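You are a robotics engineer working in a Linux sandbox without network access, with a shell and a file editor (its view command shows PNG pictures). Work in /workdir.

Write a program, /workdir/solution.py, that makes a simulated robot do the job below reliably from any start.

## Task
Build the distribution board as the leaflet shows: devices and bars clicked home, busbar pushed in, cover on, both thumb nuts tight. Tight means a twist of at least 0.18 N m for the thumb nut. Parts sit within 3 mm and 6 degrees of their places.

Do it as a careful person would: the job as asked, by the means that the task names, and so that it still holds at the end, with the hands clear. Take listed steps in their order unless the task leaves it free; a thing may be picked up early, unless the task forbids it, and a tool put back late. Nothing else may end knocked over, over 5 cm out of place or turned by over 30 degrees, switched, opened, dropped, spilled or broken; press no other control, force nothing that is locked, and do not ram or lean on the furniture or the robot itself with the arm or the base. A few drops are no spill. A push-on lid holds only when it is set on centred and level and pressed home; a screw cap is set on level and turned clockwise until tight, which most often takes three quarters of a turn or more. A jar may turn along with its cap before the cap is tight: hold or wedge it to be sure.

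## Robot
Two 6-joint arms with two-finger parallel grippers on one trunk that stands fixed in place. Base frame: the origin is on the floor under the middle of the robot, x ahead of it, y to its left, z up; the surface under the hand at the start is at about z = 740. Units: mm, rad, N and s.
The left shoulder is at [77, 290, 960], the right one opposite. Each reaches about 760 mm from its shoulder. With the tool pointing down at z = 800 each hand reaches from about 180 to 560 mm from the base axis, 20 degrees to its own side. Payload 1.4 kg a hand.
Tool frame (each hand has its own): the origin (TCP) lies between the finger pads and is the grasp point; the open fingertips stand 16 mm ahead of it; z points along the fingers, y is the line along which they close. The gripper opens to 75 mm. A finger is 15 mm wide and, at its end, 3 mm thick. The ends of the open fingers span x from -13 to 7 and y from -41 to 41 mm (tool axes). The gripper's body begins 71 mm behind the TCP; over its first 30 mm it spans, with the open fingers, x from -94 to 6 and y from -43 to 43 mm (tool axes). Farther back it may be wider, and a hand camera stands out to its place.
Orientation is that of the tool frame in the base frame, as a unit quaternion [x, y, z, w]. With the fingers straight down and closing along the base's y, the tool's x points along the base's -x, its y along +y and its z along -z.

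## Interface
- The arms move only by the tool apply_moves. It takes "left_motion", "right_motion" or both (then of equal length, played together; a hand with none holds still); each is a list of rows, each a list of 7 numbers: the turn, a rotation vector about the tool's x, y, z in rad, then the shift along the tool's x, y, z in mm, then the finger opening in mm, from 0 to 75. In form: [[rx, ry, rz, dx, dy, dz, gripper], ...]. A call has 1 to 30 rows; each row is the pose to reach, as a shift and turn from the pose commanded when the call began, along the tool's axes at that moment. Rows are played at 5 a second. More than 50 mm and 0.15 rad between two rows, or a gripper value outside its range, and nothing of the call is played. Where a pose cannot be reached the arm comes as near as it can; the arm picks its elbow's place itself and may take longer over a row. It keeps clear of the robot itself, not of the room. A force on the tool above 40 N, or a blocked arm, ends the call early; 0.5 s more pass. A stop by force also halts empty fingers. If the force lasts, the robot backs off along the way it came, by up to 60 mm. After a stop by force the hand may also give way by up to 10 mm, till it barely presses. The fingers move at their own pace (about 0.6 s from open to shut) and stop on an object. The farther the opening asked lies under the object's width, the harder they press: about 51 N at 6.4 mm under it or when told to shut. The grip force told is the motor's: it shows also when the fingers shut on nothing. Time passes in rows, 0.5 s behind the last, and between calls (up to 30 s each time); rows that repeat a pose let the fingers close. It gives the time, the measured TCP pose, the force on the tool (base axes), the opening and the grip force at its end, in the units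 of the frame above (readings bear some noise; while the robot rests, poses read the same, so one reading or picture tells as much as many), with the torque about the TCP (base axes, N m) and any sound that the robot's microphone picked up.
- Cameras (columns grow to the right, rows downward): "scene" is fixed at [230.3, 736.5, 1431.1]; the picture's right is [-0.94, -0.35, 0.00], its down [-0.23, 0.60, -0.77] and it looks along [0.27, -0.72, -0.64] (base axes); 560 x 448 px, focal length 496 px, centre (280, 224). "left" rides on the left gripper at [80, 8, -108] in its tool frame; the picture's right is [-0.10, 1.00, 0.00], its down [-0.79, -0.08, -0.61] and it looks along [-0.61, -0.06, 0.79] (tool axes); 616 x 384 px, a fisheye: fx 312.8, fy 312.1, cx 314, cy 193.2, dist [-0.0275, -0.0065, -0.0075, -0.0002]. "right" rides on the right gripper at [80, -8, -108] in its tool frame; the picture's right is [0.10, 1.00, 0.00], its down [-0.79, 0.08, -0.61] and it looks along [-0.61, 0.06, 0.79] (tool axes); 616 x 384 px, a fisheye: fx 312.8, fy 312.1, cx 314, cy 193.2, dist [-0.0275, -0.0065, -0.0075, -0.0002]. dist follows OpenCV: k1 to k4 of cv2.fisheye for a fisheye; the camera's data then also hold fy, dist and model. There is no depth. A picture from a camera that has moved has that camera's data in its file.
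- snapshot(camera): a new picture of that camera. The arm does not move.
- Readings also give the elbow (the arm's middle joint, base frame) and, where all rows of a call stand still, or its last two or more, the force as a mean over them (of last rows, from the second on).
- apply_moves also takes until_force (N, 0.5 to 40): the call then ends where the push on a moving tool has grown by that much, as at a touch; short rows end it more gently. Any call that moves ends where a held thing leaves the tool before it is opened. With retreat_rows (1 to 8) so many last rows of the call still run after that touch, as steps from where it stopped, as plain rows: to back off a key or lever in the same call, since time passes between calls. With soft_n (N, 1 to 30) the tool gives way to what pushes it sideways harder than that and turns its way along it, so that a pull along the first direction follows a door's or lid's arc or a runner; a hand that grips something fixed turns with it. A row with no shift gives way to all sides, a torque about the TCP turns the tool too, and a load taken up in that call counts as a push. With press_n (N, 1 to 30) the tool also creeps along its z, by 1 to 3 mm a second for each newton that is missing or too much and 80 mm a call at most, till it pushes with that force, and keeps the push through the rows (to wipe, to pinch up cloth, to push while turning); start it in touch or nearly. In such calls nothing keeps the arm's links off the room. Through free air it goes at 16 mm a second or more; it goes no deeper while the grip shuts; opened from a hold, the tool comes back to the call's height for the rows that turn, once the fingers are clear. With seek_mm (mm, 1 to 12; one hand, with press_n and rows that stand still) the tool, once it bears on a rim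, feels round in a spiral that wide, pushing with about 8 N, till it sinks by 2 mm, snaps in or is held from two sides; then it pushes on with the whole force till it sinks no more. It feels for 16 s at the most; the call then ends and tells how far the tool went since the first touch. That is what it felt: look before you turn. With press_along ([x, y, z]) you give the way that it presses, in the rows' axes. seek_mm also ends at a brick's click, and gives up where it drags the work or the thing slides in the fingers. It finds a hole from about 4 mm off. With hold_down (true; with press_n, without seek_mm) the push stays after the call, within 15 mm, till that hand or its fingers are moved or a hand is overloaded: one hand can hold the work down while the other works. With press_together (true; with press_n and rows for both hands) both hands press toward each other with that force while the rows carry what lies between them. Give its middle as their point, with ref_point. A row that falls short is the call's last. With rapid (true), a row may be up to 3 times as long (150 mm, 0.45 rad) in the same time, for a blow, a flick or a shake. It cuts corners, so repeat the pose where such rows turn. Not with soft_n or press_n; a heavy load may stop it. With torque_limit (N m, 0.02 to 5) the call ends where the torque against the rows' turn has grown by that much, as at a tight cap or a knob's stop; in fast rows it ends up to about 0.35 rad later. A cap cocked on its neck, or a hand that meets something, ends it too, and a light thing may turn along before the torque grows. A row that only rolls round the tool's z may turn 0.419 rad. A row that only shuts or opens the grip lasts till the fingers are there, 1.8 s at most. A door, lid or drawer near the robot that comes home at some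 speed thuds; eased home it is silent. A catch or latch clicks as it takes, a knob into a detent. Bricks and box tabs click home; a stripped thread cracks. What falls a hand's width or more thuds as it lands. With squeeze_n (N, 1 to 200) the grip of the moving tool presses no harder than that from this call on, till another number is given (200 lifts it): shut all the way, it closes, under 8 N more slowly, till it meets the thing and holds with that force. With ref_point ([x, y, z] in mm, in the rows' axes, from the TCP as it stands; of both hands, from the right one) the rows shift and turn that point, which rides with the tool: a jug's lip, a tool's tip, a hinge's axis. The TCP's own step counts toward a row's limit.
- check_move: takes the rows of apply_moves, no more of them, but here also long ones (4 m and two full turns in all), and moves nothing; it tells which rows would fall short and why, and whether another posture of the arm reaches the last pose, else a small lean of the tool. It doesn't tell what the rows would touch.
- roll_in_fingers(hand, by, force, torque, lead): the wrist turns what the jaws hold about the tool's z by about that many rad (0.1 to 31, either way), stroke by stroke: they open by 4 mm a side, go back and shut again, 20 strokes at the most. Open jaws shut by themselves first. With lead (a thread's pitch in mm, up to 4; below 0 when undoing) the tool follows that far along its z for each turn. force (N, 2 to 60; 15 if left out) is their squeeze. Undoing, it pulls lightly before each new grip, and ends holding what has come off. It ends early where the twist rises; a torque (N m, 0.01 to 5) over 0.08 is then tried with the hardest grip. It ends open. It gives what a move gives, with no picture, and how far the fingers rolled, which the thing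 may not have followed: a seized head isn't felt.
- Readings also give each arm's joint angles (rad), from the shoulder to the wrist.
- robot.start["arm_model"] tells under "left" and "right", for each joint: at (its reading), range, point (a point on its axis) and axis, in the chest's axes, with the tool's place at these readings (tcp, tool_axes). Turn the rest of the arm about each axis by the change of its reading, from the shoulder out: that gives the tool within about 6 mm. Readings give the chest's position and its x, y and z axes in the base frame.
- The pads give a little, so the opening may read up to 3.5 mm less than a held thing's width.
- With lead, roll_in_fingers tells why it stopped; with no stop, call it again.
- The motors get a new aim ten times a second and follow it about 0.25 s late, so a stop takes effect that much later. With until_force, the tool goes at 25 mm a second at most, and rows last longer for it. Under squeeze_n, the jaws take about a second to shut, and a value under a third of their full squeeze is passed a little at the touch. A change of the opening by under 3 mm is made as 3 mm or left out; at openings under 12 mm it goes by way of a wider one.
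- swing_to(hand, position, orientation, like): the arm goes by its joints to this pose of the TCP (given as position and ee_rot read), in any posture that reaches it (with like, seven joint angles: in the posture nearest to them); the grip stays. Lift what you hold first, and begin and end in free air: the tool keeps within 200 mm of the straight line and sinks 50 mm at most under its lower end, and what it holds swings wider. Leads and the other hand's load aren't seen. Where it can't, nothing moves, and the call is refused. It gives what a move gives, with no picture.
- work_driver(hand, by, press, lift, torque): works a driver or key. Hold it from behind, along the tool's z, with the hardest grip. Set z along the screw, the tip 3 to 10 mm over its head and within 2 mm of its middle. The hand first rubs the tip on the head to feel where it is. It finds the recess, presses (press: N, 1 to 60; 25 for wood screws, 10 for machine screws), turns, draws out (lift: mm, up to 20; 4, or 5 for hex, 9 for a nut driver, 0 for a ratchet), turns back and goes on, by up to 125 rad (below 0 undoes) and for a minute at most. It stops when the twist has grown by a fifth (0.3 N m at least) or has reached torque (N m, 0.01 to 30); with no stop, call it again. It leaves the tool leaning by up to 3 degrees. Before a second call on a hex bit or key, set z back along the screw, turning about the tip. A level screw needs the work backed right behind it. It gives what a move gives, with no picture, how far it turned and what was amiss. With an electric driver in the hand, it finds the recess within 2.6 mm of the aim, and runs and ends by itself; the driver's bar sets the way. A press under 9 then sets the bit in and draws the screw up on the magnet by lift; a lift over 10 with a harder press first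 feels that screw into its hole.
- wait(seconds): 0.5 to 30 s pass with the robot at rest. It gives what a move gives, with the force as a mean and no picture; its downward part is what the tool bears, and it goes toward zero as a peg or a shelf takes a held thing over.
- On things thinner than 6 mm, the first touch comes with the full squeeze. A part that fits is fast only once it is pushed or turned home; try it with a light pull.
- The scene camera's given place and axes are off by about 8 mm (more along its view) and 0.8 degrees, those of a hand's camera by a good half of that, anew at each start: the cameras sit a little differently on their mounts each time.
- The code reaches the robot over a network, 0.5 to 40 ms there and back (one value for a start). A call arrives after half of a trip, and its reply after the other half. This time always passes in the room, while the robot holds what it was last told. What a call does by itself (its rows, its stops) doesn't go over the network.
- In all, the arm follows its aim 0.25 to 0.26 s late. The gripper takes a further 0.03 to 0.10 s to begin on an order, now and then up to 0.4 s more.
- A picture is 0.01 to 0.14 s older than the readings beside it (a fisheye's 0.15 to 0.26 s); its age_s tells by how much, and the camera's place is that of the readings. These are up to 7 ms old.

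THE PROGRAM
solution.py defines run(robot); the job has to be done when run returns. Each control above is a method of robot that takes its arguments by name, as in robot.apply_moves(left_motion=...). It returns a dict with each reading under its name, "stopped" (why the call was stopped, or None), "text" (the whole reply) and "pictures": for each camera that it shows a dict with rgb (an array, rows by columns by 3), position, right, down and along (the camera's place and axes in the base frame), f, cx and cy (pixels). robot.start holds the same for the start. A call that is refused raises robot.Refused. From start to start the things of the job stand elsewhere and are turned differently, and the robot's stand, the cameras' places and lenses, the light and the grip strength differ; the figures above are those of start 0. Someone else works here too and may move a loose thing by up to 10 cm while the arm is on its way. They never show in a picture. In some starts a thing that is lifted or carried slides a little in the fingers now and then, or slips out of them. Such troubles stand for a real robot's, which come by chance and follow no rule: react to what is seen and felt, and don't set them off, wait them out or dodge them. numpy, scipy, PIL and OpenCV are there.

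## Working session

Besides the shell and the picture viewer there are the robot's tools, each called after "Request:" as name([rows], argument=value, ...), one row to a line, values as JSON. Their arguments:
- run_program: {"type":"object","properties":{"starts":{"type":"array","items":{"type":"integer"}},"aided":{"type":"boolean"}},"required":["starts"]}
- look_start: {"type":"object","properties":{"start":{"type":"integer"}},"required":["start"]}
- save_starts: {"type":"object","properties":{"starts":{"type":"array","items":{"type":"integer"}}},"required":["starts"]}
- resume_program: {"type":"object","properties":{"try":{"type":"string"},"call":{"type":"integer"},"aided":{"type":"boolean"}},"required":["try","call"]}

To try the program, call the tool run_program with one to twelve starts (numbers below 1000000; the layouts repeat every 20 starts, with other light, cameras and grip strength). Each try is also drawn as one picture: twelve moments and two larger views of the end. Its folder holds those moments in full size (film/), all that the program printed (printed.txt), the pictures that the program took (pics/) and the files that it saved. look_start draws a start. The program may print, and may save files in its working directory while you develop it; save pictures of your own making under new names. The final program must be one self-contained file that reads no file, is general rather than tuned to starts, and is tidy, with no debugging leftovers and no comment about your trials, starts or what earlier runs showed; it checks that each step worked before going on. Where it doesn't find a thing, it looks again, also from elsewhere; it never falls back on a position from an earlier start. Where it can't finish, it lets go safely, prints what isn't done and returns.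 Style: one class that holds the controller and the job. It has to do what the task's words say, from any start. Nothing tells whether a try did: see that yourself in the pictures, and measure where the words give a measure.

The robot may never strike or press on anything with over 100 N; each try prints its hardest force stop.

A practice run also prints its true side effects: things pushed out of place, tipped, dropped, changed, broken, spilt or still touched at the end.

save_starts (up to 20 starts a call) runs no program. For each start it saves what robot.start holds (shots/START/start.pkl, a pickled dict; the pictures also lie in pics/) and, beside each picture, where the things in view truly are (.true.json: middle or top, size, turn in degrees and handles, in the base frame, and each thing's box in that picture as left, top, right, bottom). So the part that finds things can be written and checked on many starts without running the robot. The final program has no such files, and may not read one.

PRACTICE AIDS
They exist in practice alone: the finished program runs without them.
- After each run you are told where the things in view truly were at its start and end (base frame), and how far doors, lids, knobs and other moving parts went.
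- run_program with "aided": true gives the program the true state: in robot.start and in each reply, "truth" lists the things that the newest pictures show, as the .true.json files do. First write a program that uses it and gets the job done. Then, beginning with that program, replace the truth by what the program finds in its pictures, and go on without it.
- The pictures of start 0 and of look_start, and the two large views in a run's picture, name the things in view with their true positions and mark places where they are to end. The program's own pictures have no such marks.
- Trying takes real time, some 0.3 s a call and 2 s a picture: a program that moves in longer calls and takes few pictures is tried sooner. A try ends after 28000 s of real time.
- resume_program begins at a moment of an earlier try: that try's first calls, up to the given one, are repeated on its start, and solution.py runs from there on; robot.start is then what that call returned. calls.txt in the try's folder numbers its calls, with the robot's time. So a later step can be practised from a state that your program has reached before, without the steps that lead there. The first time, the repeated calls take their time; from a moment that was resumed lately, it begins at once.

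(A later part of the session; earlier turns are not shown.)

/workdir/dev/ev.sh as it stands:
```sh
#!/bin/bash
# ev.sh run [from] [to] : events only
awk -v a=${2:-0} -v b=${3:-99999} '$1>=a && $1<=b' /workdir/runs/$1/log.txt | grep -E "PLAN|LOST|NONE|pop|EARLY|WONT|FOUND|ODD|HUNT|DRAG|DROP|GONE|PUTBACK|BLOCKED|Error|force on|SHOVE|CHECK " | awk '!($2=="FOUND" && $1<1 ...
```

Request:
run_program(starts=[360,361,362,363,364,365,366,367,368,369,370,378])

```text
start 360: the program ran to its end; ended at 1839 s after 1386 calls; force stops 0; side effects: none; picture: runs/048_start360/film.png
truly, at the start (base frame, mm): comb busbar middle [634.0, -9.0, 747.0], turned -99.0 degrees; board cover middle [593.0, -426.0, 751.0], turned 4.0 degrees; main switch middle [457.0, 382.0, 758.0], turned 11.0 degrees; earth leakage breaker middle [328.0, -39.0, 758.0], turned 179.0 degrees; circuit breaker middle [635.0, 300.0, 777.0], turned -114.0 degrees; circuit breaker middle [533.0, 124.0, 777.0], turned -89.0 degrees; circuit breaker middle [350.0, 192.0, 777.0], turned -97.0 degrees; circuit breaker middle [389.0, 286.0, 777.0], turned -90.0 degrees; circuit breaker middle [349.0, 122.0, 777.0], turned -84.0 degrees; circuit breaker middle [495.0, 176.0, 777.0], turned -61.0 degrees; arrester socket middle [341.0, -409.0, 749.0], turned 178.0 degrees; end stop middle [242.0, -192.0, 745.0], turned -166.0 degrees; arrester cartridge middle [332.0, -146.0, 747.0], turned -19.0 degrees; neutral bar middle [546.0, -283.0, 747.0], turned -140.0 degrees; earth bar middle [624.0, 142.0, 747.0], turned 73.0 degrees; thumb nut middle [386.0, -252.0, 746.0], turned -71.0 degrees
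truly, at the end (base frame, mm): comb busbar middle [448.0, -93.0, 776.0], turned -90.0 degrees; board cover middle [495.0, -81.0, 809.0], turned -90.0 degrees; main switch middle [495.0, 6.0, 788.0], turned -90.0 degrees; earth leakage breaker middle [495.0, -30.0, 788.0], turned -90.0 degrees; circuit breaker middle [495.0, -57.0, 788.0], turned -90.0 degrees; circuit breaker middle [495.0, -75.0, 788.0], turned -90.0 degrees; circuit breaker middle [495.0, -93.0, 788.0], turned -90.0 degrees; circuit breaker middle [495.0, -111.0, 788.0], turned -90.0 degrees; circuit breaker middle [495.0, -129.0, 788.0], turned -90.0 degrees; circuit breaker middle [495.0, -147.0, 788.0], turned -90.0 degrees; arrester socket middle [495.0, -165.0, 782.0], turned -90.0 degrees; end stop middle [495.0, -179.0, 768.0], turned -90.0 degrees; arrester cartridge middle [495.0, -165.0, 813.0], turned -90.0 degrees; thumb nut middle [495.0, 52.0, 807.0], turned 94.0 degrees; thumb nut middle [495.0, -212.0, 807.0], turned -73.0 degrees

start 361: the program ran to its end; ended at 1654 s after 1276 calls; force stops 0; side effects: none; picture: runs/048_start361/film.png
truly, at the start (base frame, mm): comb busbar middle [292.0, -39.0, 747.0], turned 146.0 degrees; board cover middle [523.0, -412.0, 751.0], turned -160.0 degrees; main switch middle [685.0, 322.0, 758.0], turned -112.0 degrees; earth leakage breaker middle [591.0, 214.0, 777.0], turned -97.0 degrees; circuit breaker middle [552.0, 361.0, 777.0], turned -67.0 degrees; circuit breaker middle [639.0, 74.0, 777.0], turned -110.0 degrees; circuit breaker middle [477.0, 216.0, 777.0], turned -115.0 degrees; circuit breaker middle [340.0, 339.0, 777.0], turned -77.0 degrees; circuit breaker middle [448.0, 305.0, 777.0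], turned -68.0 degrees; circuit breaker middle [552.0, 282.0, 777.0], turned -91.0 degrees; arrester socket middle [331.0, 94.0, 749.0], turned 105.0 degrees; end stop middle [590.0, -231.0, 745.0], turned -13.0 degrees; arrester cartridge middle [259.0, -182.0, 747.0], turned 148.0 degrees; neutral bar middle [613.0, -71.0, 747.0], turned -101.0 degrees; earth bar middle [399.0, 212.0, 747.0], turned -84.0 degrees; thumb nut middle [331.0, -239.0, 746.0], turned -105.0 degrees
truly, at the end (base frame, mm): comb busbar middle [448.0, -44.0, 776.0], turned -90.0 degrees; board cover middle [495.0, -29.0, 809.0], turned -91.0 degrees; main switch middle [495.0, 56.0, 788.0], turned -90.0 degrees; earth leakage breaker middle [495.0, 20.0, 788.0], turned -90.0 degrees; circuit breaker middle [495.0, -7.0, 788.0], turned -90.0 degrees; circuit breaker middle [495.0, -61.0, 788.0], turned -90.0 degrees; circuit breaker middle [495.0, -97.0, 788.0], turned -90.0 degrees; circuit breaker middle [495.0, -25.0, 788.0], turned -91.0 degrees; circuit breaker middle [495.0, -79.0, 788.0], turned -90.0 degrees; circuit breaker middle [495.0, -43.0, 788.0], turned -90.0 degrees; arrester socket middle [495.0, -115.0, 782.0], turned -90.0 degrees; end stop middle [495.0, -129.0, 768.0], turned -90.0 degrees; arrester cartridge middle [495.0, -115.0, 813.0], turned -90.0 degrees; thumb nut middle [495.0, 102.0, 807.0], turned -58.0 degrees; thumb nut middle [495.0, -162.0, 807.0], turned 143.0 degrees

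start 362: the program ran to its end; ended at 1906 s after 1475 calls; force stops 0; side effects: none; picture: runs/048_start362/film.png
truly, at the start (base frame, mm): comb busbar middle [640.0, -85.0, 747.0], turned -75.0 degrees; board cover middle [512.0, -382.0, 751.0], turned -176.0 degrees; main switch middle [432.0, 163.0, 758.0], turned 87.0 degrees; earth leakage breaker middle [655.0, 171.0, 758.0], turned -87.0 degrees; circuit breaker middle [454.0, 374.0, 777.0], turned -75.0 degrees; circuit breaker middle [561.0, 171.0, 777.0], turned -100.0 degrees; circuit breaker middle [476.0, 236.0, 777.0], turned -91.0 degrees; circuit breaker middle [408.0, 320.0, 777.0], turned -89.0 degrees; circuit breaker middle [448.0, 277.0, 777.0], turned -82.0 degrees; circuit breaker middle [542.0, 289.0, 777.0], turned -120.0 degrees; arrester socket middle [303.0, -28.0, 749.0], turned 45.0 degrees; end stop middle [390.0, -43.0, 745.0], turned 179.0 degrees; arrester cartridge middle [523.0, -269.0, 747.0], turned 41.0 degrees; neutral bar middle [705.0, -264.0, 747.0], turned -26.0 degrees; earth bar middle [226.0, 147.0, 747.0], turned -132.0 degrees; thumb nut middle [625.0, -195.0, 746.0], turned 43.0 degrees
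truly, at the end (base frame, mm): comb busbar middle [448.0, -42.0, 776.0], turned -90.0 degrees; board cover middle [495.0, -31.0, 809.0], turned -90.0 degrees; main switch middle [495.0, 56.0, 788.0], turned -90.0 degrees; earth leakage breaker middle [495.0, 20.0, 788.0], turned -90.0 degrees; circuit breaker middle [495.0, -7.0, 788.0], turned -90.0 degrees; circuit breaker middle [495.0, -25.0, 788.0], turned -90.0 degrees; circuit breaker middle [495.0, -97.0, 788.0], turned -90.0 degrees; circuit breaker middle [495.0, -61.0, 788.0], turned -90.0 degrees; circuit breaker middle [495.0, -79.0, 788.0], turned -90.0 degrees; circuit breaker middle [495.0, -43.0, 788.0], turned -90.0 degrees; arrester socket middle [495.0, -115.0, 782.0], turned -90.0 degrees; end stop middle [495.0, -129.0, 768.0], turned -90.0 degrees; arrester cartridge middle [495.0, -116.0, 814.0], turned -91.0 degrees; thumb nut middle [495.0, -162.0, 807.0], turned 13.0 degrees; thumb nut middle [495.0, 102.0, 807.0], turned 150.0 degrees; folded orange t-shirt middle [-33.0, 689.0, 769.0], turned 1.0 degrees

start 363: the program ran to its end; ended at 1797 s after 1313 calls; force stops 0; side effects: none; picture: runs/048_start363/film.png
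truly, at the start (base frame, mm): comb busbar middle [643.0, -132.0, 747.0], turned -90.0 degrees; board cover middle [622.0, -460.0, 751.0], turned 173.0 degrees; main switch middle [341.0, 158.0, 758.0], turned -116.0 degrees; earth leakage breaker middle [460.0, 121.0, 758.0], turned 157.0 degrees; circuit breaker middle [553.0, 290.0, 777.0], turned -70.0 degrees; circuit breaker middle [638.0, 31.0, 777.0], turned -95.0 degrees; circuit breaker middle [487.0, 188.0, 777.0], turned -85.0 degrees; circuit breaker middle [420.0, 325.0, 777.0], turned -81.0 degrees; circuit breaker middle [408.0, 251.0, 777.0], turned -117.0 degrees; circuit breaker middle [596.0, 200.0, 777.0], turned -94.0 degrees; arrester socket middle [310.0, -96.0, 749.0], turned 161.0 degrees; end stop middle [598.0, -286.0, 745.0], turned -133.0 degrees; arrester cartridge middle [339.0, -305.0, 747.0], turned 86.0 degrees; neutral bar middle [488.0, -293.0, 747.0], turned -174.0 degrees; earth bar middle [643.0, 133.0, 747.0], turned 147.0 degrees; thumb nut middle [359.0, -226.0, 746.0], turned -79.0 degrees
truly, at the end (base frame, mm): comb busbar middle [448.0, -91.0, 776.0], turned -90.0 degrees; board cover middle [494.0, -80.0, 809.0], turned -90.0 degrees; main switch middle [495.0, 6.0, 788.0], turned -90.0 degrees; earth leakage breaker middle [495.0, -30.0, 788.0], turned -90.0 degrees; circuit breaker middle [495.0, -57.0, 788.0], turned -90.0 degrees; circuit breaker middle [495.0, -111.0, 788.0], turned -90.0 degrees; circuit breaker middle [495.0, -93.0, 788.0], turned -90.0 degrees; circuit breaker middle [495.0, -75.0, 788.0], turned -90.0 degrees; circuit breaker middle [495.0, -129.0, 788.0], turned -90.0 degrees; circuit breaker middle [495.0, -147.0, 788.0], turned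 -90.0 degrees; arrester socket middle [495.0, -165.0, 782.0], turned -90.0 degrees; arrester cartridge middle [495.0, -165.0, 813.0], turned -90.0 degrees; thumb nut middle [495.0, 52.0, 807.0], turned 104.0 degrees; thumb nut middle [495.0, -212.0, 807.0], turned -116.0 degrees

start 364: the program ran to its end; ended at 1878 s after 1382 calls; force stops 0; side effects: none; picture: runs/048_start364/film.png
truly, at the start (base frame, mm): comb busbar middle [616.0, -75.0, 747.0], turned 90.0 degrees; board cover middle [474.0, -458.0, 751.0], turned 18.0 degrees; main switch middle [298.0, 58.0, 758.0], turned -174.0 degrees; earth leakage breaker middle [639.0, 382.0, 758.0], turned 172.0 degrees; circuit breaker middle [598.0, 172.0, 777.0], turned -89.0 degrees; circuit breaker middle [601.0, 120.0, 777.0], turned -71.0 degrees; circuit breaker middle [476.0, 187.0, 777.0], turned -100.0 degrees; circuit breaker middle [351.0, 262.0, 777.0], turned -82.0 degrees; circuit breaker middle [330.0, 217.0, 777.0], turned -89.0 degrees; circuit breaker middle [497.0, 124.0, 777.0], turned -124.0 degrees; arrester socket middle [261.0, -148.0, 749.0], turned -134.0 degrees; end stop middle [343.0, -139.0, 745.0], turned 11.0 degrees; arrester cartridge middle [520.0, -292.0, 747.0], turned 100.0 degrees; neutral bar middle [645.0, -289.0, 747.0], turned 164.0 degrees; earth bar middle [616.0, 225.0, 747.0], turned 171.0 degrees; thumb nut middle [560.0, -243.0, 746.0], turned 14.0 degrees
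truly, at the end (base frame, mm): comb busbar middle [448.0, -93.0, 776.0], turned -90.0 degrees; board cover middle [496.0, -81.0, 809.0], turned -90.0 degrees; main switch middle [495.0, 6.0, 788.0], turned -90.0 degrees; earth leakage breaker middle [495.0, -30.0, 788.0], turned -90.0 degrees; circuit breaker middle [495.0, -57.0, 788.0], turned -90.0 degrees; circuit breaker middle [495.0, -111.0, 788.0], turned -90.0 degrees; circuit breaker middle [495.0, -147.0, 788.0], turned -90.0 degrees; circuit breaker middle [495.0, -75.0, 788.0], turned -90.0 degrees; circuit breaker middle [495.0, -129.0, 788.0], turned -90.0 degrees; circuit breaker middle [495.0, -93.0, 788.0], turned -90.0 degrees; arrester socket middle [495.0, -165.0, 782.0], turned -90.0 degrees; end stop middle [495.0, -179.0, 768.0], turned -90.0 degrees; arrester cartridge middle [495.0, -166.0, 813.0], turned -90.0 degrees; thumb nut middle [495.0, 52.0, 807.0], turned 121.0 degrees; thumb nut middle [495.0, -212.0, 807.0], turned 65.0 degrees

start 365: the program ran to its end; ended at 2280 s after 1753 calls; force stops 0; side effects: none; picture: runs/048_start365/film.png
truly, at the start (base frame, mm): comb busbar middle [330.0, -195.0, 747.0], turned -178.0 degrees; board cover middle [550.0, -487.0, 751.0], turned -169.0 degrees; main switch middle [263.0, 238.0, 758.0], turned -148.0 degrees; earth leakage breaker middle [334.0, 378.0, 758.0], turned 95.0 degrees; circuit breaker middle [541.0, 323.0, 777.0], turned -67.0 degrees; circuit breaker middle [496.0, 123.0, 777.0], turned -105.0 degrees; circuit breaker middle [376.0, 164.0, 777.0], turned -58.0 degrees; circuit breaker middle [518.0, 191.0, 777.0], turned -84.0 degrees; circuit breaker middle [437.0, 237.0, 777.0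], turned -105.0 degrees; circuit breaker middle [621.0, 207.0, 777.0], turned -88.0 degrees; arrester socket middle [716.0, -308.0, 749.0], turned 174.0 degrees; end stop middle [313.0, -378.0, 745.0], turned -116.0 degrees; arrester cartridge middle [321.0, -85.0, 747.0], turned 64.0 degrees; neutral bar middle [633.0, 107.0, 747.0], turned 93.0 degrees; earth bar middle [627.0, 283.0, 747.0], turned 86.0 degrees; thumb nut middle [633.0, -180.0, 746.0], turned -66.0 degrees
truly, at the end (base frame, mm): comb busbar middle [448.0, -93.0, 776.0], turned -90.0 degrees; board cover middle [495.0, -81.0, 809.0], turned -90.0 degrees; main switch middle [495.0, 6.0, 788.0], turned -90.0 degrees; earth leakage breaker middle [495.0, -30.0, 788.0], turned -90.0 degrees; circuit breaker middle [495.0, -57.0, 788.0], turned -90.0 degrees; circuit breaker middle [495.0, -75.0, 788.0], turned -90.0 degrees; circuit breaker middle [495.0, -93.0, 788.0], turned -90.0 degrees; circuit breaker middle [495.0, -111.0, 788.0], turned -90.0 degrees; circuit breaker middle [495.0, -129.0, 788.0], turned -90.0 degrees; circuit breaker middle [438.0, -372.0, 749.0], turned -176.0 degrees; arrester socket middle [495.0, -165.0, 782.0], turned -90.0 degrees; arrester cartridge middle [495.0, -165.0, 812.0], turned -90.0 degrees; thumb nut middle [495.0, -212.0, 807.0], turned -135.0 degrees; thumb nut middle [495.0, 52.0, 807.0], turned -58.0 degrees; folded orange t-shirt middle [-33.0, 639.0, 769.0], turned 1.0 degrees

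start 366: the program ran to its end; ended at 1890 s after 1469 calls; force stops 0; side effects: none; picture: runs/048_start366/film.png
truly, at the start (base frame, mm): comb busbar middle [624.0, -80.0, 747.0], turned 86.0 degrees; board cover middle [632.0, -418.0, 751.0], turned -12.0 degrees; main switch middle [506.0, 442.0, 758.0], turned 59.0 degrees; earth leakage breaker middle [666.0, 278.0, 758.0], turned -36.0 degrees; circuit breaker middle [454.0, 365.0, 777.0], turned -92.0 degrees; circuit breaker middle [556.0, 160.0, 777.0], turned -114.0 degrees; circuit breaker middle [353.0, 220.0, 777.0], turned -68.0 degrees; circuit breaker middle [531.0, 325.0, 777.0], turned -83.0 degrees; circuit breaker middle [369.0, 269.0, 777.0], turned -94.0 degrees; circuit breaker middle [479.0, 266.0, 777.0], turned -102.0 degrees; arrester socket middle [319.0, 30.0, 749.0], turned 96.0 degrees; end stop middle [325.0, -217.0, 745.0], turned -167.0 degrees; arrester cartridge middle [353.0, -115.0, 747.0], turned -177.0 degrees; neutral bar middle [608.0, -245.0, 747.0], turned -1.0 degrees; earth bar middle [470.0, 190.0, 747.0], turned 48.0 degrees; thumb nut middle [686.0, -286.0, 746.0], turned -170.0 degrees
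truly, at the end (base frame, mm): comb busbar middle [448.0, -41.0, 776.0], turned -90.0 degrees; board cover middle [496.0, -31.0, 809.0], turned -90.0 degrees; main switch middle [495.0, 56.0, 788.0], turned -90.0 degrees; earth leakage breaker middle [495.0, 20.0, 788.0], turned -90.0 degrees; circuit breaker middle [495.0, -7.0, 788.0], turned -90.0 degrees; circuit breaker middle [495.0, -61.0, 788.0], turned -90.0 degrees; circuit breaker middle [495.0, -97.0, 788.0], turned -90.0 degrees; circuit breaker middle [495.0, -25.0, 788.0], turned -90.0 degrees; circuit breaker middle [495.0, -79.0, 788.0], turned -90.0 degrees; circuit breaker middle [495.0, -43.0, 788.0], turned -90.0 degrees; arrester socket middle [495.0, -115.0, 782.0], turned -90.0 degrees; arrester cartridge middle [495.0, -116.0, 813.0], turned -90.0 degrees; thumb nut middle [495.0, -162.0, 807.0], turned 112.0 degrees; thumb nut middle [495.0, 102.0, 807.0], turned 155.0 degrees; folded orange t-shirt middle [-33.0, 689.0, 769.0], turned 1.0 degrees; folded orange t-shirt middle [-36.0, 696.0, 749.0], turned -1.0 degrees

start 367: the program ran to its end; ended at 2159 s after 1520 calls; force stops 0; side effects: none; picture: runs/048_start367/film.png
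truly, at the start (base frame, mm): comb busbar middle [635.0, 104.0, 747.0], turned 99.0 degrees; board cover middle [633.0, -331.0, 751.0], turned 34.0 degrees; main switch middle [334.0, 1.0, 758.0], turned 176.0 degrees; earth leakage breaker middle [444.0, 489.0, 758.0], turned -161.0 degrees; circuit breaker middle [579.0, 407.0, 777.0], turned -108.0 degrees; circuit breaker middle [465.0, 236.0, 777.0], turned -87.0 degrees; circuit breaker middle [570.0, 256.0, 777.0], turned -65.0 degrees; circuit breaker middle [352.0, 306.0, 777.0], turned -68.0 degrees; circuit breaker middle [335.0, 242.0, 777.0], turned -94.0 degrees; circuit breaker middle [442.0, 325.0, 777.0], turned -127.0 degrees; arrester socket middle [337.0, -170.0, 749.0], turned 120.0 degrees; end stop middle [329.0, -89.0, 745.0], turned 21.0 degrees; arrester cartridge middle [338.0, -280.0, 747.0], turned 64.0 degrees; neutral bar middle [649.0, -145.0, 747.0], turned -29.0 degrees; earth bar middle [328.0, 111.0, 747.0], turned 14.0 degrees; thumb nut middle [498.0, -158.0, 746.0], turned -129.0 degrees
truly, at the end (base frame, mm): comb busbar middle [448.0, 7.0, 776.0], turned -90.0 degrees; board cover middle [495.0, 21.0, 809.0], turned -90.0 degrees; main switch middle [495.0, 106.0, 788.0], turned -90.0 degrees; earth leakage breaker middle [495.0, 70.0, 788.0], turned -90.0 degrees; circuit breaker middle [495.0, 43.0, 788.0], turned -90.0 degrees; circuit breaker middle [495.0, 25.0, 788.0], turned -90.0 degrees; circuit breaker middle [495.0, 7.0, 788.0], turned -90.0 degrees; circuit breaker middle [495.0, -11.0, 788.0], turned -90.0 degrees; circuit breaker middle [495.0, -29.0, 788.0], turned -90.0 degrees; circuit breaker middle [495.0, -47.0, 788.0], turned -90.0 degrees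; arrester socket middle [495.0, -65.0, 782.0], turned -90.0 degrees; end stop middle [495.0, -79.0, 768.0], turned -91.0 degrees; arrester cartridge middle [495.0, -65.0, 814.0], turned -90.0 degrees; thumb nut middle [495.0, -112.0, 807.0], turned 130.0 degrees; thumb nut middle [495.0, 152.0, 807.0], turned 90.0 degrees; folded orange t-shirt middle [-33.0, 739.0, 769.0], turned 1.0 degrees

start 368: the program ran to its end; ended at 1771 s after 1301 calls; force stops 0; side effects: none; picture: runs/048_start368/film.png
truly, at the start (base frame, mm): comb busbar middle [626.0, -170.0, 747.0], turned -97.0 degrees; board cover middle [585.0, -379.0, 751.0], turned -4.0 degrees; main switch middle [432.0, 438.0, 758.0], turned 68.0 degrees; earth leakage breaker middle [249.0, 282.0, 758.0], turned -107.0 degrees; circuit breaker middle [572.0, 354.0, 777.0], turned -116.0 degrees; circuit breaker middle [538.0, 154.0, 777.0], turned -87.0 degrees; circuit breaker middle [431.0, 169.0, 777.0], turned -92.0 degrees; circuit breaker middle [467.0, 351.0, 777.0], turned -81.0 degrees; circuit breaker middle [452.0, 262.0, 777.0], turned -90.0 degrees; circuit breaker middle [529.0, 215.0, 777.0], turned -90.0 degrees; arrester socket middle [242.0, -88.0, 749.0], turned -113.0 degrees; end stop middle [330.0, 74.0, 745.0], turned -8.0 degrees; arrester cartridge middle [308.0, 1.0, 747.0], turned 136.0 degrees; neutral bar middle [470.0, -214.0, 747.0], turned 18.0 degrees; earth bar middle [621.0, -2.0, 747.0], turned -89.0 degrees; thumb nut middle [386.0, -254.0, 746.0], turned 36.0 degrees
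truly, at the end (base frame, mm): comb busbar middle [448.0, -42.0, 776.0], turned -90.0 degrees; board cover middle [496.0, -31.0, 809.0], turned -90.0 degrees; main switch middle [495.0, 56.0, 788.0], turned -90.0 degrees; earth leakage breaker middle [495.0, 20.0, 788.0], turned -90.0 degrees; circuit breaker middle [495.0, -7.0, 788.0], turned -90.0 degrees; circuit breaker middle [495.0, -25.0, 788.0], turned -90.0 degrees; circuit breaker middle [495.0, -97.0, 788.0], turned -90.0 degrees; circuit breaker middle [495.0, -61.0, 788.0], turned -90.0 degrees; circuit breaker middle [495.0, -79.0, 788.0], turned -90.0 degrees; circuit breaker middle [495.0, -43.0, 788.0], turned -90.0 degrees; arrester socket middle [495.0, -115.0, 782.0], turned -90.0 degrees; arrester cartridge middle [495.0, -115.0, 813.0], turned -90.0 degrees; thumb nut middle [495.0, 102.0, 807.0], turned -155.0 degrees; thumb nut middle [495.0, -162.0, 807.0], turned 116.0 degrees; folded orange t-shirt middle [-33.0, 689.0, 769.0], turned 1.0 degrees; folded orange t-shirt middle [-36.0, 696.0, 749.0], turned -1.0 degrees

start 369: the program ran to its end; ended at 1663 s after 1250 calls; force stops 0; side effects: none; picture: runs/048_start369/film.png
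truly, at the start (base frame, mm): comb busbar middle [625.0, -40.0, 747.0], turned 96.0 degrees; board cover middle [506.0, -412.0, 751.0], turned 8.0 degrees; main switch middle [361.0, 163.0, 777.0], turned -81.0 degrees; earth leakage breaker middle [575.0, 216.0, 777.0], turned -85.0 degrees; circuit breaker middle [568.0, 328.0, 777.0], turned -82.0 degrees; circuit breaker middle [569.0, 165.0, 777.0], turned -84.0 degrees; circuit breaker middle [407.0, 215.0, 777.0], turned -84.0 degrees; circuit breaker middle [451.0, 376.0, 777.0], turned -63.0 degrees; circuit breaker middle [385.0, 314.0, 777.0], turned -81.0 degrees; circuit breaker middle [532.0, 281.0, 777.0], turned -95.0 degrees; arrester socket middle [324.0, 37.0, 749.0], turned 24.0 degrees; end stop middle [554.0, -232.0, 745.0], turned -98.0 degrees; arrester cartridge middle [737.0, -284.0, 747.0], turned 35.0 degrees; neutral bar middle [511.0, -294.0, 747.0], turned -172.0 degrees; earth bar middle [653.0, 310.0, 747.0], turned 13.0 degrees; thumb nut middle [315.0, -131.0, 746.0], turned -113.0 degrees
truly, at the end (base frame, mm): comb busbar middle [448.0, -44.0, 776.0], turned -90.0 degrees; board cover middle [495.0, -31.0, 809.0], turned -90.0 degrees; main switch middle [495.0, 56.0, 788.0], turned -90.0 degrees; earth leakage breaker middle [495.0, 20.0, 788.0], turned -90.0 degrees; circuit breaker middle [495.0, -7.0, 788.0], turned -90.0 degrees; circuit breaker middle [495.0, -25.0, 788.0], turned -90.0 degrees; circuit breaker middle [495.0, -97.0, 788.0], turned -90.0 degrees; circuit breaker middle [495.0, -61.0, 788.0], turned -90.0 degrees; circuit breaker middle [495.0, -79.0, 788.0], turned -90.0 degrees; circuit breaker middle [495.0, -43.0, 788.0], turned -90.0 degrees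; arrester socket middle [495.0, -115.0, 782.0], turned -90.0 degrees; arrester cartridge middle [495.0, -116.0, 813.0], turned -90.0 degrees; thumb nut middle [495.0, 102.0, 807.0], turned -123.0 degrees; thumb nut middle [495.0, -162.0, 807.0], turned -78.0 degrees

start 370: the program ran to its end; ended at 1611 s after 1239 calls; force stops 0; side effects: none; picture: runs/048_start370/film.png
truly, at the start (base frame, mm): comb busbar middle [625.0, -110.0, 747.0], turned 80.0 degrees; board cover middle [555.0, -367.0, 751.0], turned 0.0 degrees; main switch middle [562.0, 438.0, 758.0], turned -178.0 degrees; earth leakage breaker middle [587.0, 221.0, 777.0], turned -87.0 degrees; circuit breaker middle [581.0, 325.0, 777.0], turned -110.0 degrees; circuit breaker middle [590.0, 150.0, 777.0], turned -97.0 degrees; circuit breaker middle [405.0, 197.0, 777.0], turned -76.0 degrees; circuit breaker middle [419.0, 376.0, 777.0], turned -115.0 degrees; circuit breaker middle [462.0, 320.0, 777.0], turned -92.0 degrees; circuit breaker middle [459.0, 271.0, 777.0], turned -82.0 degrees; arrester socket middle [332.0, -153.0, 749.0], turned -123.0 degrees; end stop middle [422.0, -463.0, 745.0], turned -165.0 degrees; arrester cartridge middle [523.0, -254.0, 747.0], turned 58.0 degrees; neutral bar middle [342.0, -329.0, 747.0], turned -68.0 degrees; earth bar middle [320.0, 73.0, 747.0], turned -139.0 degrees; thumb nut middle [349.0, -11.0, 746.0], turned 53.0 degrees
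truly, at the end (base frame, mm): comb busbar middle [448.0, -44.0, 776.0], turned -90.0 degrees; board cover middle [495.0, -31.0, 809.0], turned -90.0 degrees; main switch middle [495.0, 56.0, 788.0], turned -90.0 degrees; earth leakage breaker middle [495.0, 20.0, 788.0], turned -90.0 degrees; circuit breaker middle [495.0, -7.0, 788.0], turned -90.0 degrees; circuit breaker middle [495.0, -61.0, 788.0], turned -90.0 degrees; circuit breaker middle [495.0, -97.0, 788.0], turned -90.0 degrees; circuit breaker middle [495.0, -25.0, 788.0], turned -90.0 degrees; circuit breaker middle [495.0, -79.0, 788.0], turned -90.0 degrees; circuit breaker middle [495.0, -43.0, 788.0], turned -90.0 degrees; arrester socket middle [495.0, -115.0, 782.0], turned -90.0 degrees; arrester cartridge middle [495.0, -115.0, 813.0], turned -90.0 degrees; thumb nut middle [495.0, 102.0, 807.0], turned 59.0 degrees; thumb nut middle [495.0, -162.0, 807.0], turned -68.0 degrees

start 378: the program ran to its end; ended at 1770 s after 1317 calls; force stops 0; side effects: none; picture: runs/048_start378/film.png
truly, at the start (base frame, mm): comb busbar middle [584.0, -251.0, 747.0], turned 44.0 degrees; board cover middle [439.0, -427.0, 751.0], turned 12.0 degrees; main switch middle [335.0, 62.0, 758.0], turned 133.0 degrees; earth leakage breaker middle [295.0, 236.0, 758.0], turned 53.0 degrees; circuit breaker middle [580.0, 268.0, 777.0], turned -91.0 degrees; circuit breaker middle [541.0, 131.0, 777.0], turned -123.0 degrees; circuit breaker middle [446.0, 121.0, 777.0], turned -119.0 degrees; circuit breaker middle [448.0, 322.0, 777.0], turned -101.0 degrees; circuit breaker middle [417.0, 240.0, 777.0], turned -117.0 degrees; circuit breaker middle [601.0, 184.0, 777.0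], turned -90.0 degrees; arrester socket middle [312.0, -69.0, 749.0], turned -119.0 degrees; end stop middle [262.0, -176.0, 745.0], turned -144.0 degrees; arrester cartridge middle [380.0, -270.0, 747.0], turned -173.0 degrees; neutral bar middle [693.0, -245.0, 747.0], turned -179.0 degrees; earth bar middle [677.0, 320.0, 747.0], turned -31.0 degrees; thumb nut middle [354.0, -180.0, 746.0], turned -87.0 degrees
truly, at the end (base frame, mm): comb busbar middle [448.0, -93.0, 776.0], turned -90.0 degrees; board cover middle [496.0, -80.0, 809.0], turned -90.0 degrees; main switch middle [495.0, 6.0, 788.0], turned -90.0 degrees; earth leakage breaker middle [495.0, -30.0, 788.0], turned -90.0 degrees; circuit breaker middle [495.0, -57.0, 788.0], turned -90.0 degrees; circuit breaker middle [495.0, -111.0, 788.0], turned -90.0 degrees; circuit breaker middle [495.0, -93.0, 788.0], turned -90.0 degrees; circuit breaker middle [495.0, -75.0, 788.0], turned -90.0 degrees; circuit breaker middle [495.0, -129.0, 788.0], turned -90.0 degrees; circuit breaker middle [495.0, -147.0, 788.0], turned -90.0 degrees; arrester socket middle [495.0, -165.0, 782.0], turned -91.0 degrees; end stop middle [495.0, -179.0, 768.0], turned -90.0 degrees; arrester cartridge middle [495.0, -166.0, 813.0], turned -90.0 degrees; thumb nut middle [495.0, 52.0, 807.0], turned -100.0 degrees; thumb nut middle [495.0, -212.0, 807.0], turned -116.0 degrees; folded orange t-shirt middle [-33.0, 639.0, 769.0], turned 1.0 degrees
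```

```bash
cd /workdir && cat runs/048_start365/printed.txt; bash dev/ev.sh 048_start365; grep -c "heard: snap" runs/048_start365/log.txt
```

```text
163.8 FOUND socket [704.8 -328.8 748.8] [1 0 0] 0.5 1.1
163.8 FOUND main switch [261.1 235.7 757.7] [1 0 0] 0.6 0.9
163.8 FOUND black [436.3 230.4 777.5] [0 0 1] 0.5 0.8
163.8 FOUND blue [515.8 182.2 777.5] [0 0 1] 0.5 0.7
163.8 FOUND busbar [316.9 -201 747] [0 0 1] 0.6 0.9
163.8 FOUND green [372 159 777.5] [0 0 1] 0.5 0.7
163.8 FOUND blue [492.1 114 777.5] [0 0 1] 0.6 0.8
163.8 FOUND green [620.6 195 777.5] [0 0 1] 0.6 0.7
163.8 FOUND yellow [543.8 313.6 777.5] [0 0 1] 0.6 0.7
163.8 FOUND end stop [294.9 -387.6 744.9] [1 0 0] 0.4 0.6
163.8 FOUND neutral bar [630.1 94.2 747] [0 1 0] 0.6 0.4
163.8 FOUND cartridge [310 -90.5 746.3] [1 0 0] 0.7 0.5
163.8 FOUND earth bar [628.9 271.4 747] [0 1 0] 0.5 0.3
163.8 FOUND thumb nut [621.2 -195 746.2] [0 0 1] 0.5 0.7
163.8 FOUND thumb nut [515.1 -315.6 746.2] [0 0 1] 0.5 0.6
163.8 EARLY socket
163.8 PLAN socket R 13.9 w 46 lean 45 45 skew -12 at [705 -329 749] [615.5 -313.1 748.8]
194.8 PLAN blue L 8.1 w 17.6 lean 15 15 at [492 114 778] [280 40 740]
238.4 PLAN neutral bar L 27.8 w 56 lean 35 35 at [630 94 747] [346.9 -11.7 747]
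269.4 PLAN neutral bar R 18.4 w 56 lean 50 40 at [339 -19 747] [280 -500 740]
304.3 PLAN neutral bar R 2.7 w 56 lean 25 25 at [279 -502 751] seat
356.6 PLAN earth bar L 26.3 w 56 lean 25 25 at [629 271 747] [346.9 -11.7 747]
385.6 PLAN earth bar R 17.6 w 56 lean 50 40 at [339 -18 747] [280 -500 740]
420.7 PLAN earth bar R 1.9 w 14 lean 0 0 at [280 -502 751] seat
470.6 PLAN main switch R 11 w 46 lean 45 45 at [261 236 758] [242.5 -500 757.7]
495.7 LOST main switch 0 46.0
516.1 FOUND main switch [283.7 -470.1 757.7] [1 0 0] 0.5 0.9
516.1 PLAN main switch R 3.5 w 44.6 lean 30 60 at [284 -470 758] seat
559.2 PLAN RCD L 7.6 w 44.6 lean 30 60 at [336 374 758] [340 -300 740]
577.5 LOST RCD 0 44.6
597.7 FOUND RCD [442.2 352.5 757.7] [-1 0 0] 0.6 1.0
597.7 PLAN RCD L 11.2 w 44.6 lean 15 15 at [442 353 758] [251.2 524.1 757.7]
622.7 PLAN RCD L 4.5 w 44.6 lean 35 55 at [279 498 758] seat
659.4 PLAN yellow L 2.8 w 44.6 lean 35 35 at [544 314 778] seat
672.1 LOST yellow 0 44.6
697.9 FOUND yellow [544.4 298.4 777.5] [0 0 1] 0.5 0.7
697.9 PLAN yellow L 2.8 w 44.6 lean 35 35 at [544 298 778] seat
738.4 PLAN blue L 4 w 44.6 lean 40 40 at [516 182 778] seat
813.2 PLAN blue R 1.5 w 44.6 lean 19.9 20 at [486 -85 789] seat
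831.2 LOST blue 0 44.6
853.7 HUNT [485.2 -80.2 861.9] True
853.7 FOUND blue [473.7 -133.6 763.6] [-1 0 -0] 0.6 0.2
853.7 EARLY blue
853.7 PLAN blue R 16.8 w 46 lean 0.7 0 at [474 -134 764] [448.7 -335.9 748.8]
897.4 PLAN blue R 1.5 w 44.6 lean 15 15 at [279 41 778] seat
933.2 PLAN green R 2.2 w 44.6 lean 35 35 at [372 159 778] seat
974.5 PLAN blue R 8.7 w 44.6 lean 45 45 at [419 -361 749] [340 -300 740]
1002.7 PLAN blue R 1.5 w 44.6 lean 15 15 at [340 -302 778] seat
1047 PLAN black R 2.3 w 44.6 lean 45 45 at [436 230 778] seat
1097.8 PLAN green L 8.1 w 17.6 lean 35 35 at [621 195 778] [300 140 740]
1132.2 PLAN green R 1.5 w 44.6 lean 0 0 at [298 143 778] seat
1184 PLAN socket R 3 w 44 lean 45 45 at [602 -340 749] seat
1237 PLAN socket R 2.8 w 44 lean 1.6 0 at [484 -169 781] seat
1250.4 #1037 r 12 err [0.4 -1.4 -1.9] F [-0.4 -0.7 -0.5] heard: pop
1289.3 PUTBACK socket True
1323.9 FOUND socket [436.6 -330.9 748.8] [1 0 0] 0.5 1.1
1323.9 PLAN socket R 3 w 44 lean 45 45 at [437 -331 749] seat
1330.2 REPLAN
1367.7 FOUND socket [436.8 -331.1 748.8] [1 0 0] 0.5 1.1
1367.7 PLAN socket R 4.4 w 44 lean 30 60 at [437 -331 749] seat
1380.8 BLOCKED PICK
1382.1 PLAN socket R 8 w 44 lean 45 45 at [438 -334 749] seat
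1392.3 REPLAN
1428.2 FOUND socket [447.2 -319.1 748.8] [1 0 0] 0.5 1.1
1428.2 PLAN socket R 9.5 w 44 lean 30 60 at [447 -319 749] seat
1440.3 BLOCKED PICK
1441.4 PLAN socket R 11.5 w 44 lean 15 15 at [448 -322 749] [294.6 150.5 748.8]
1453.7 BLOCKED PICK
1455 PLAN socket R 11.4 w 46 lean 5 5 at [447 -319 749] [264.5 66.8 748.8]
1476.8 PLAN socket R 3 w 44 lean 45 45 at [282 41 749] seat
1521 PLAN end stop R 5.7 w 52 lean 35 55 at [295 -388 745] seat
1525.4 REPLAN
1545.1 FOUND end stop [295.9 -388.9 744.9] [1 0 0] 0.5 0.6
1545.1 PLAN end stop R 10.7 w 52 lean 35 55 at [296 -389 745] seat
1593.8 PLAN cartridge R 4.6 w 34 lean 40 50 at [310 -91 746] seat
1654.3 PLAN busbar L 3 w 16 lean 45 45 at [317 -201 747] seat
1693.8 PLAN cover R 1.1 w 11 lean 5 5 at [530 -505 751] seat
1733.2 PLAN thumb nut R 18.9 w 25.3 lean 0 0 at [515 -316 746] [280 -80 740]
1763.7 PLAN thumb nut L 10.9 w 25.3 lean 15 15 at [279 -81 746] seat
2020.5 PLAN thumb nut R 13.6 w 25.3 lean 25 25 at [621 -195 746] seat
13
```

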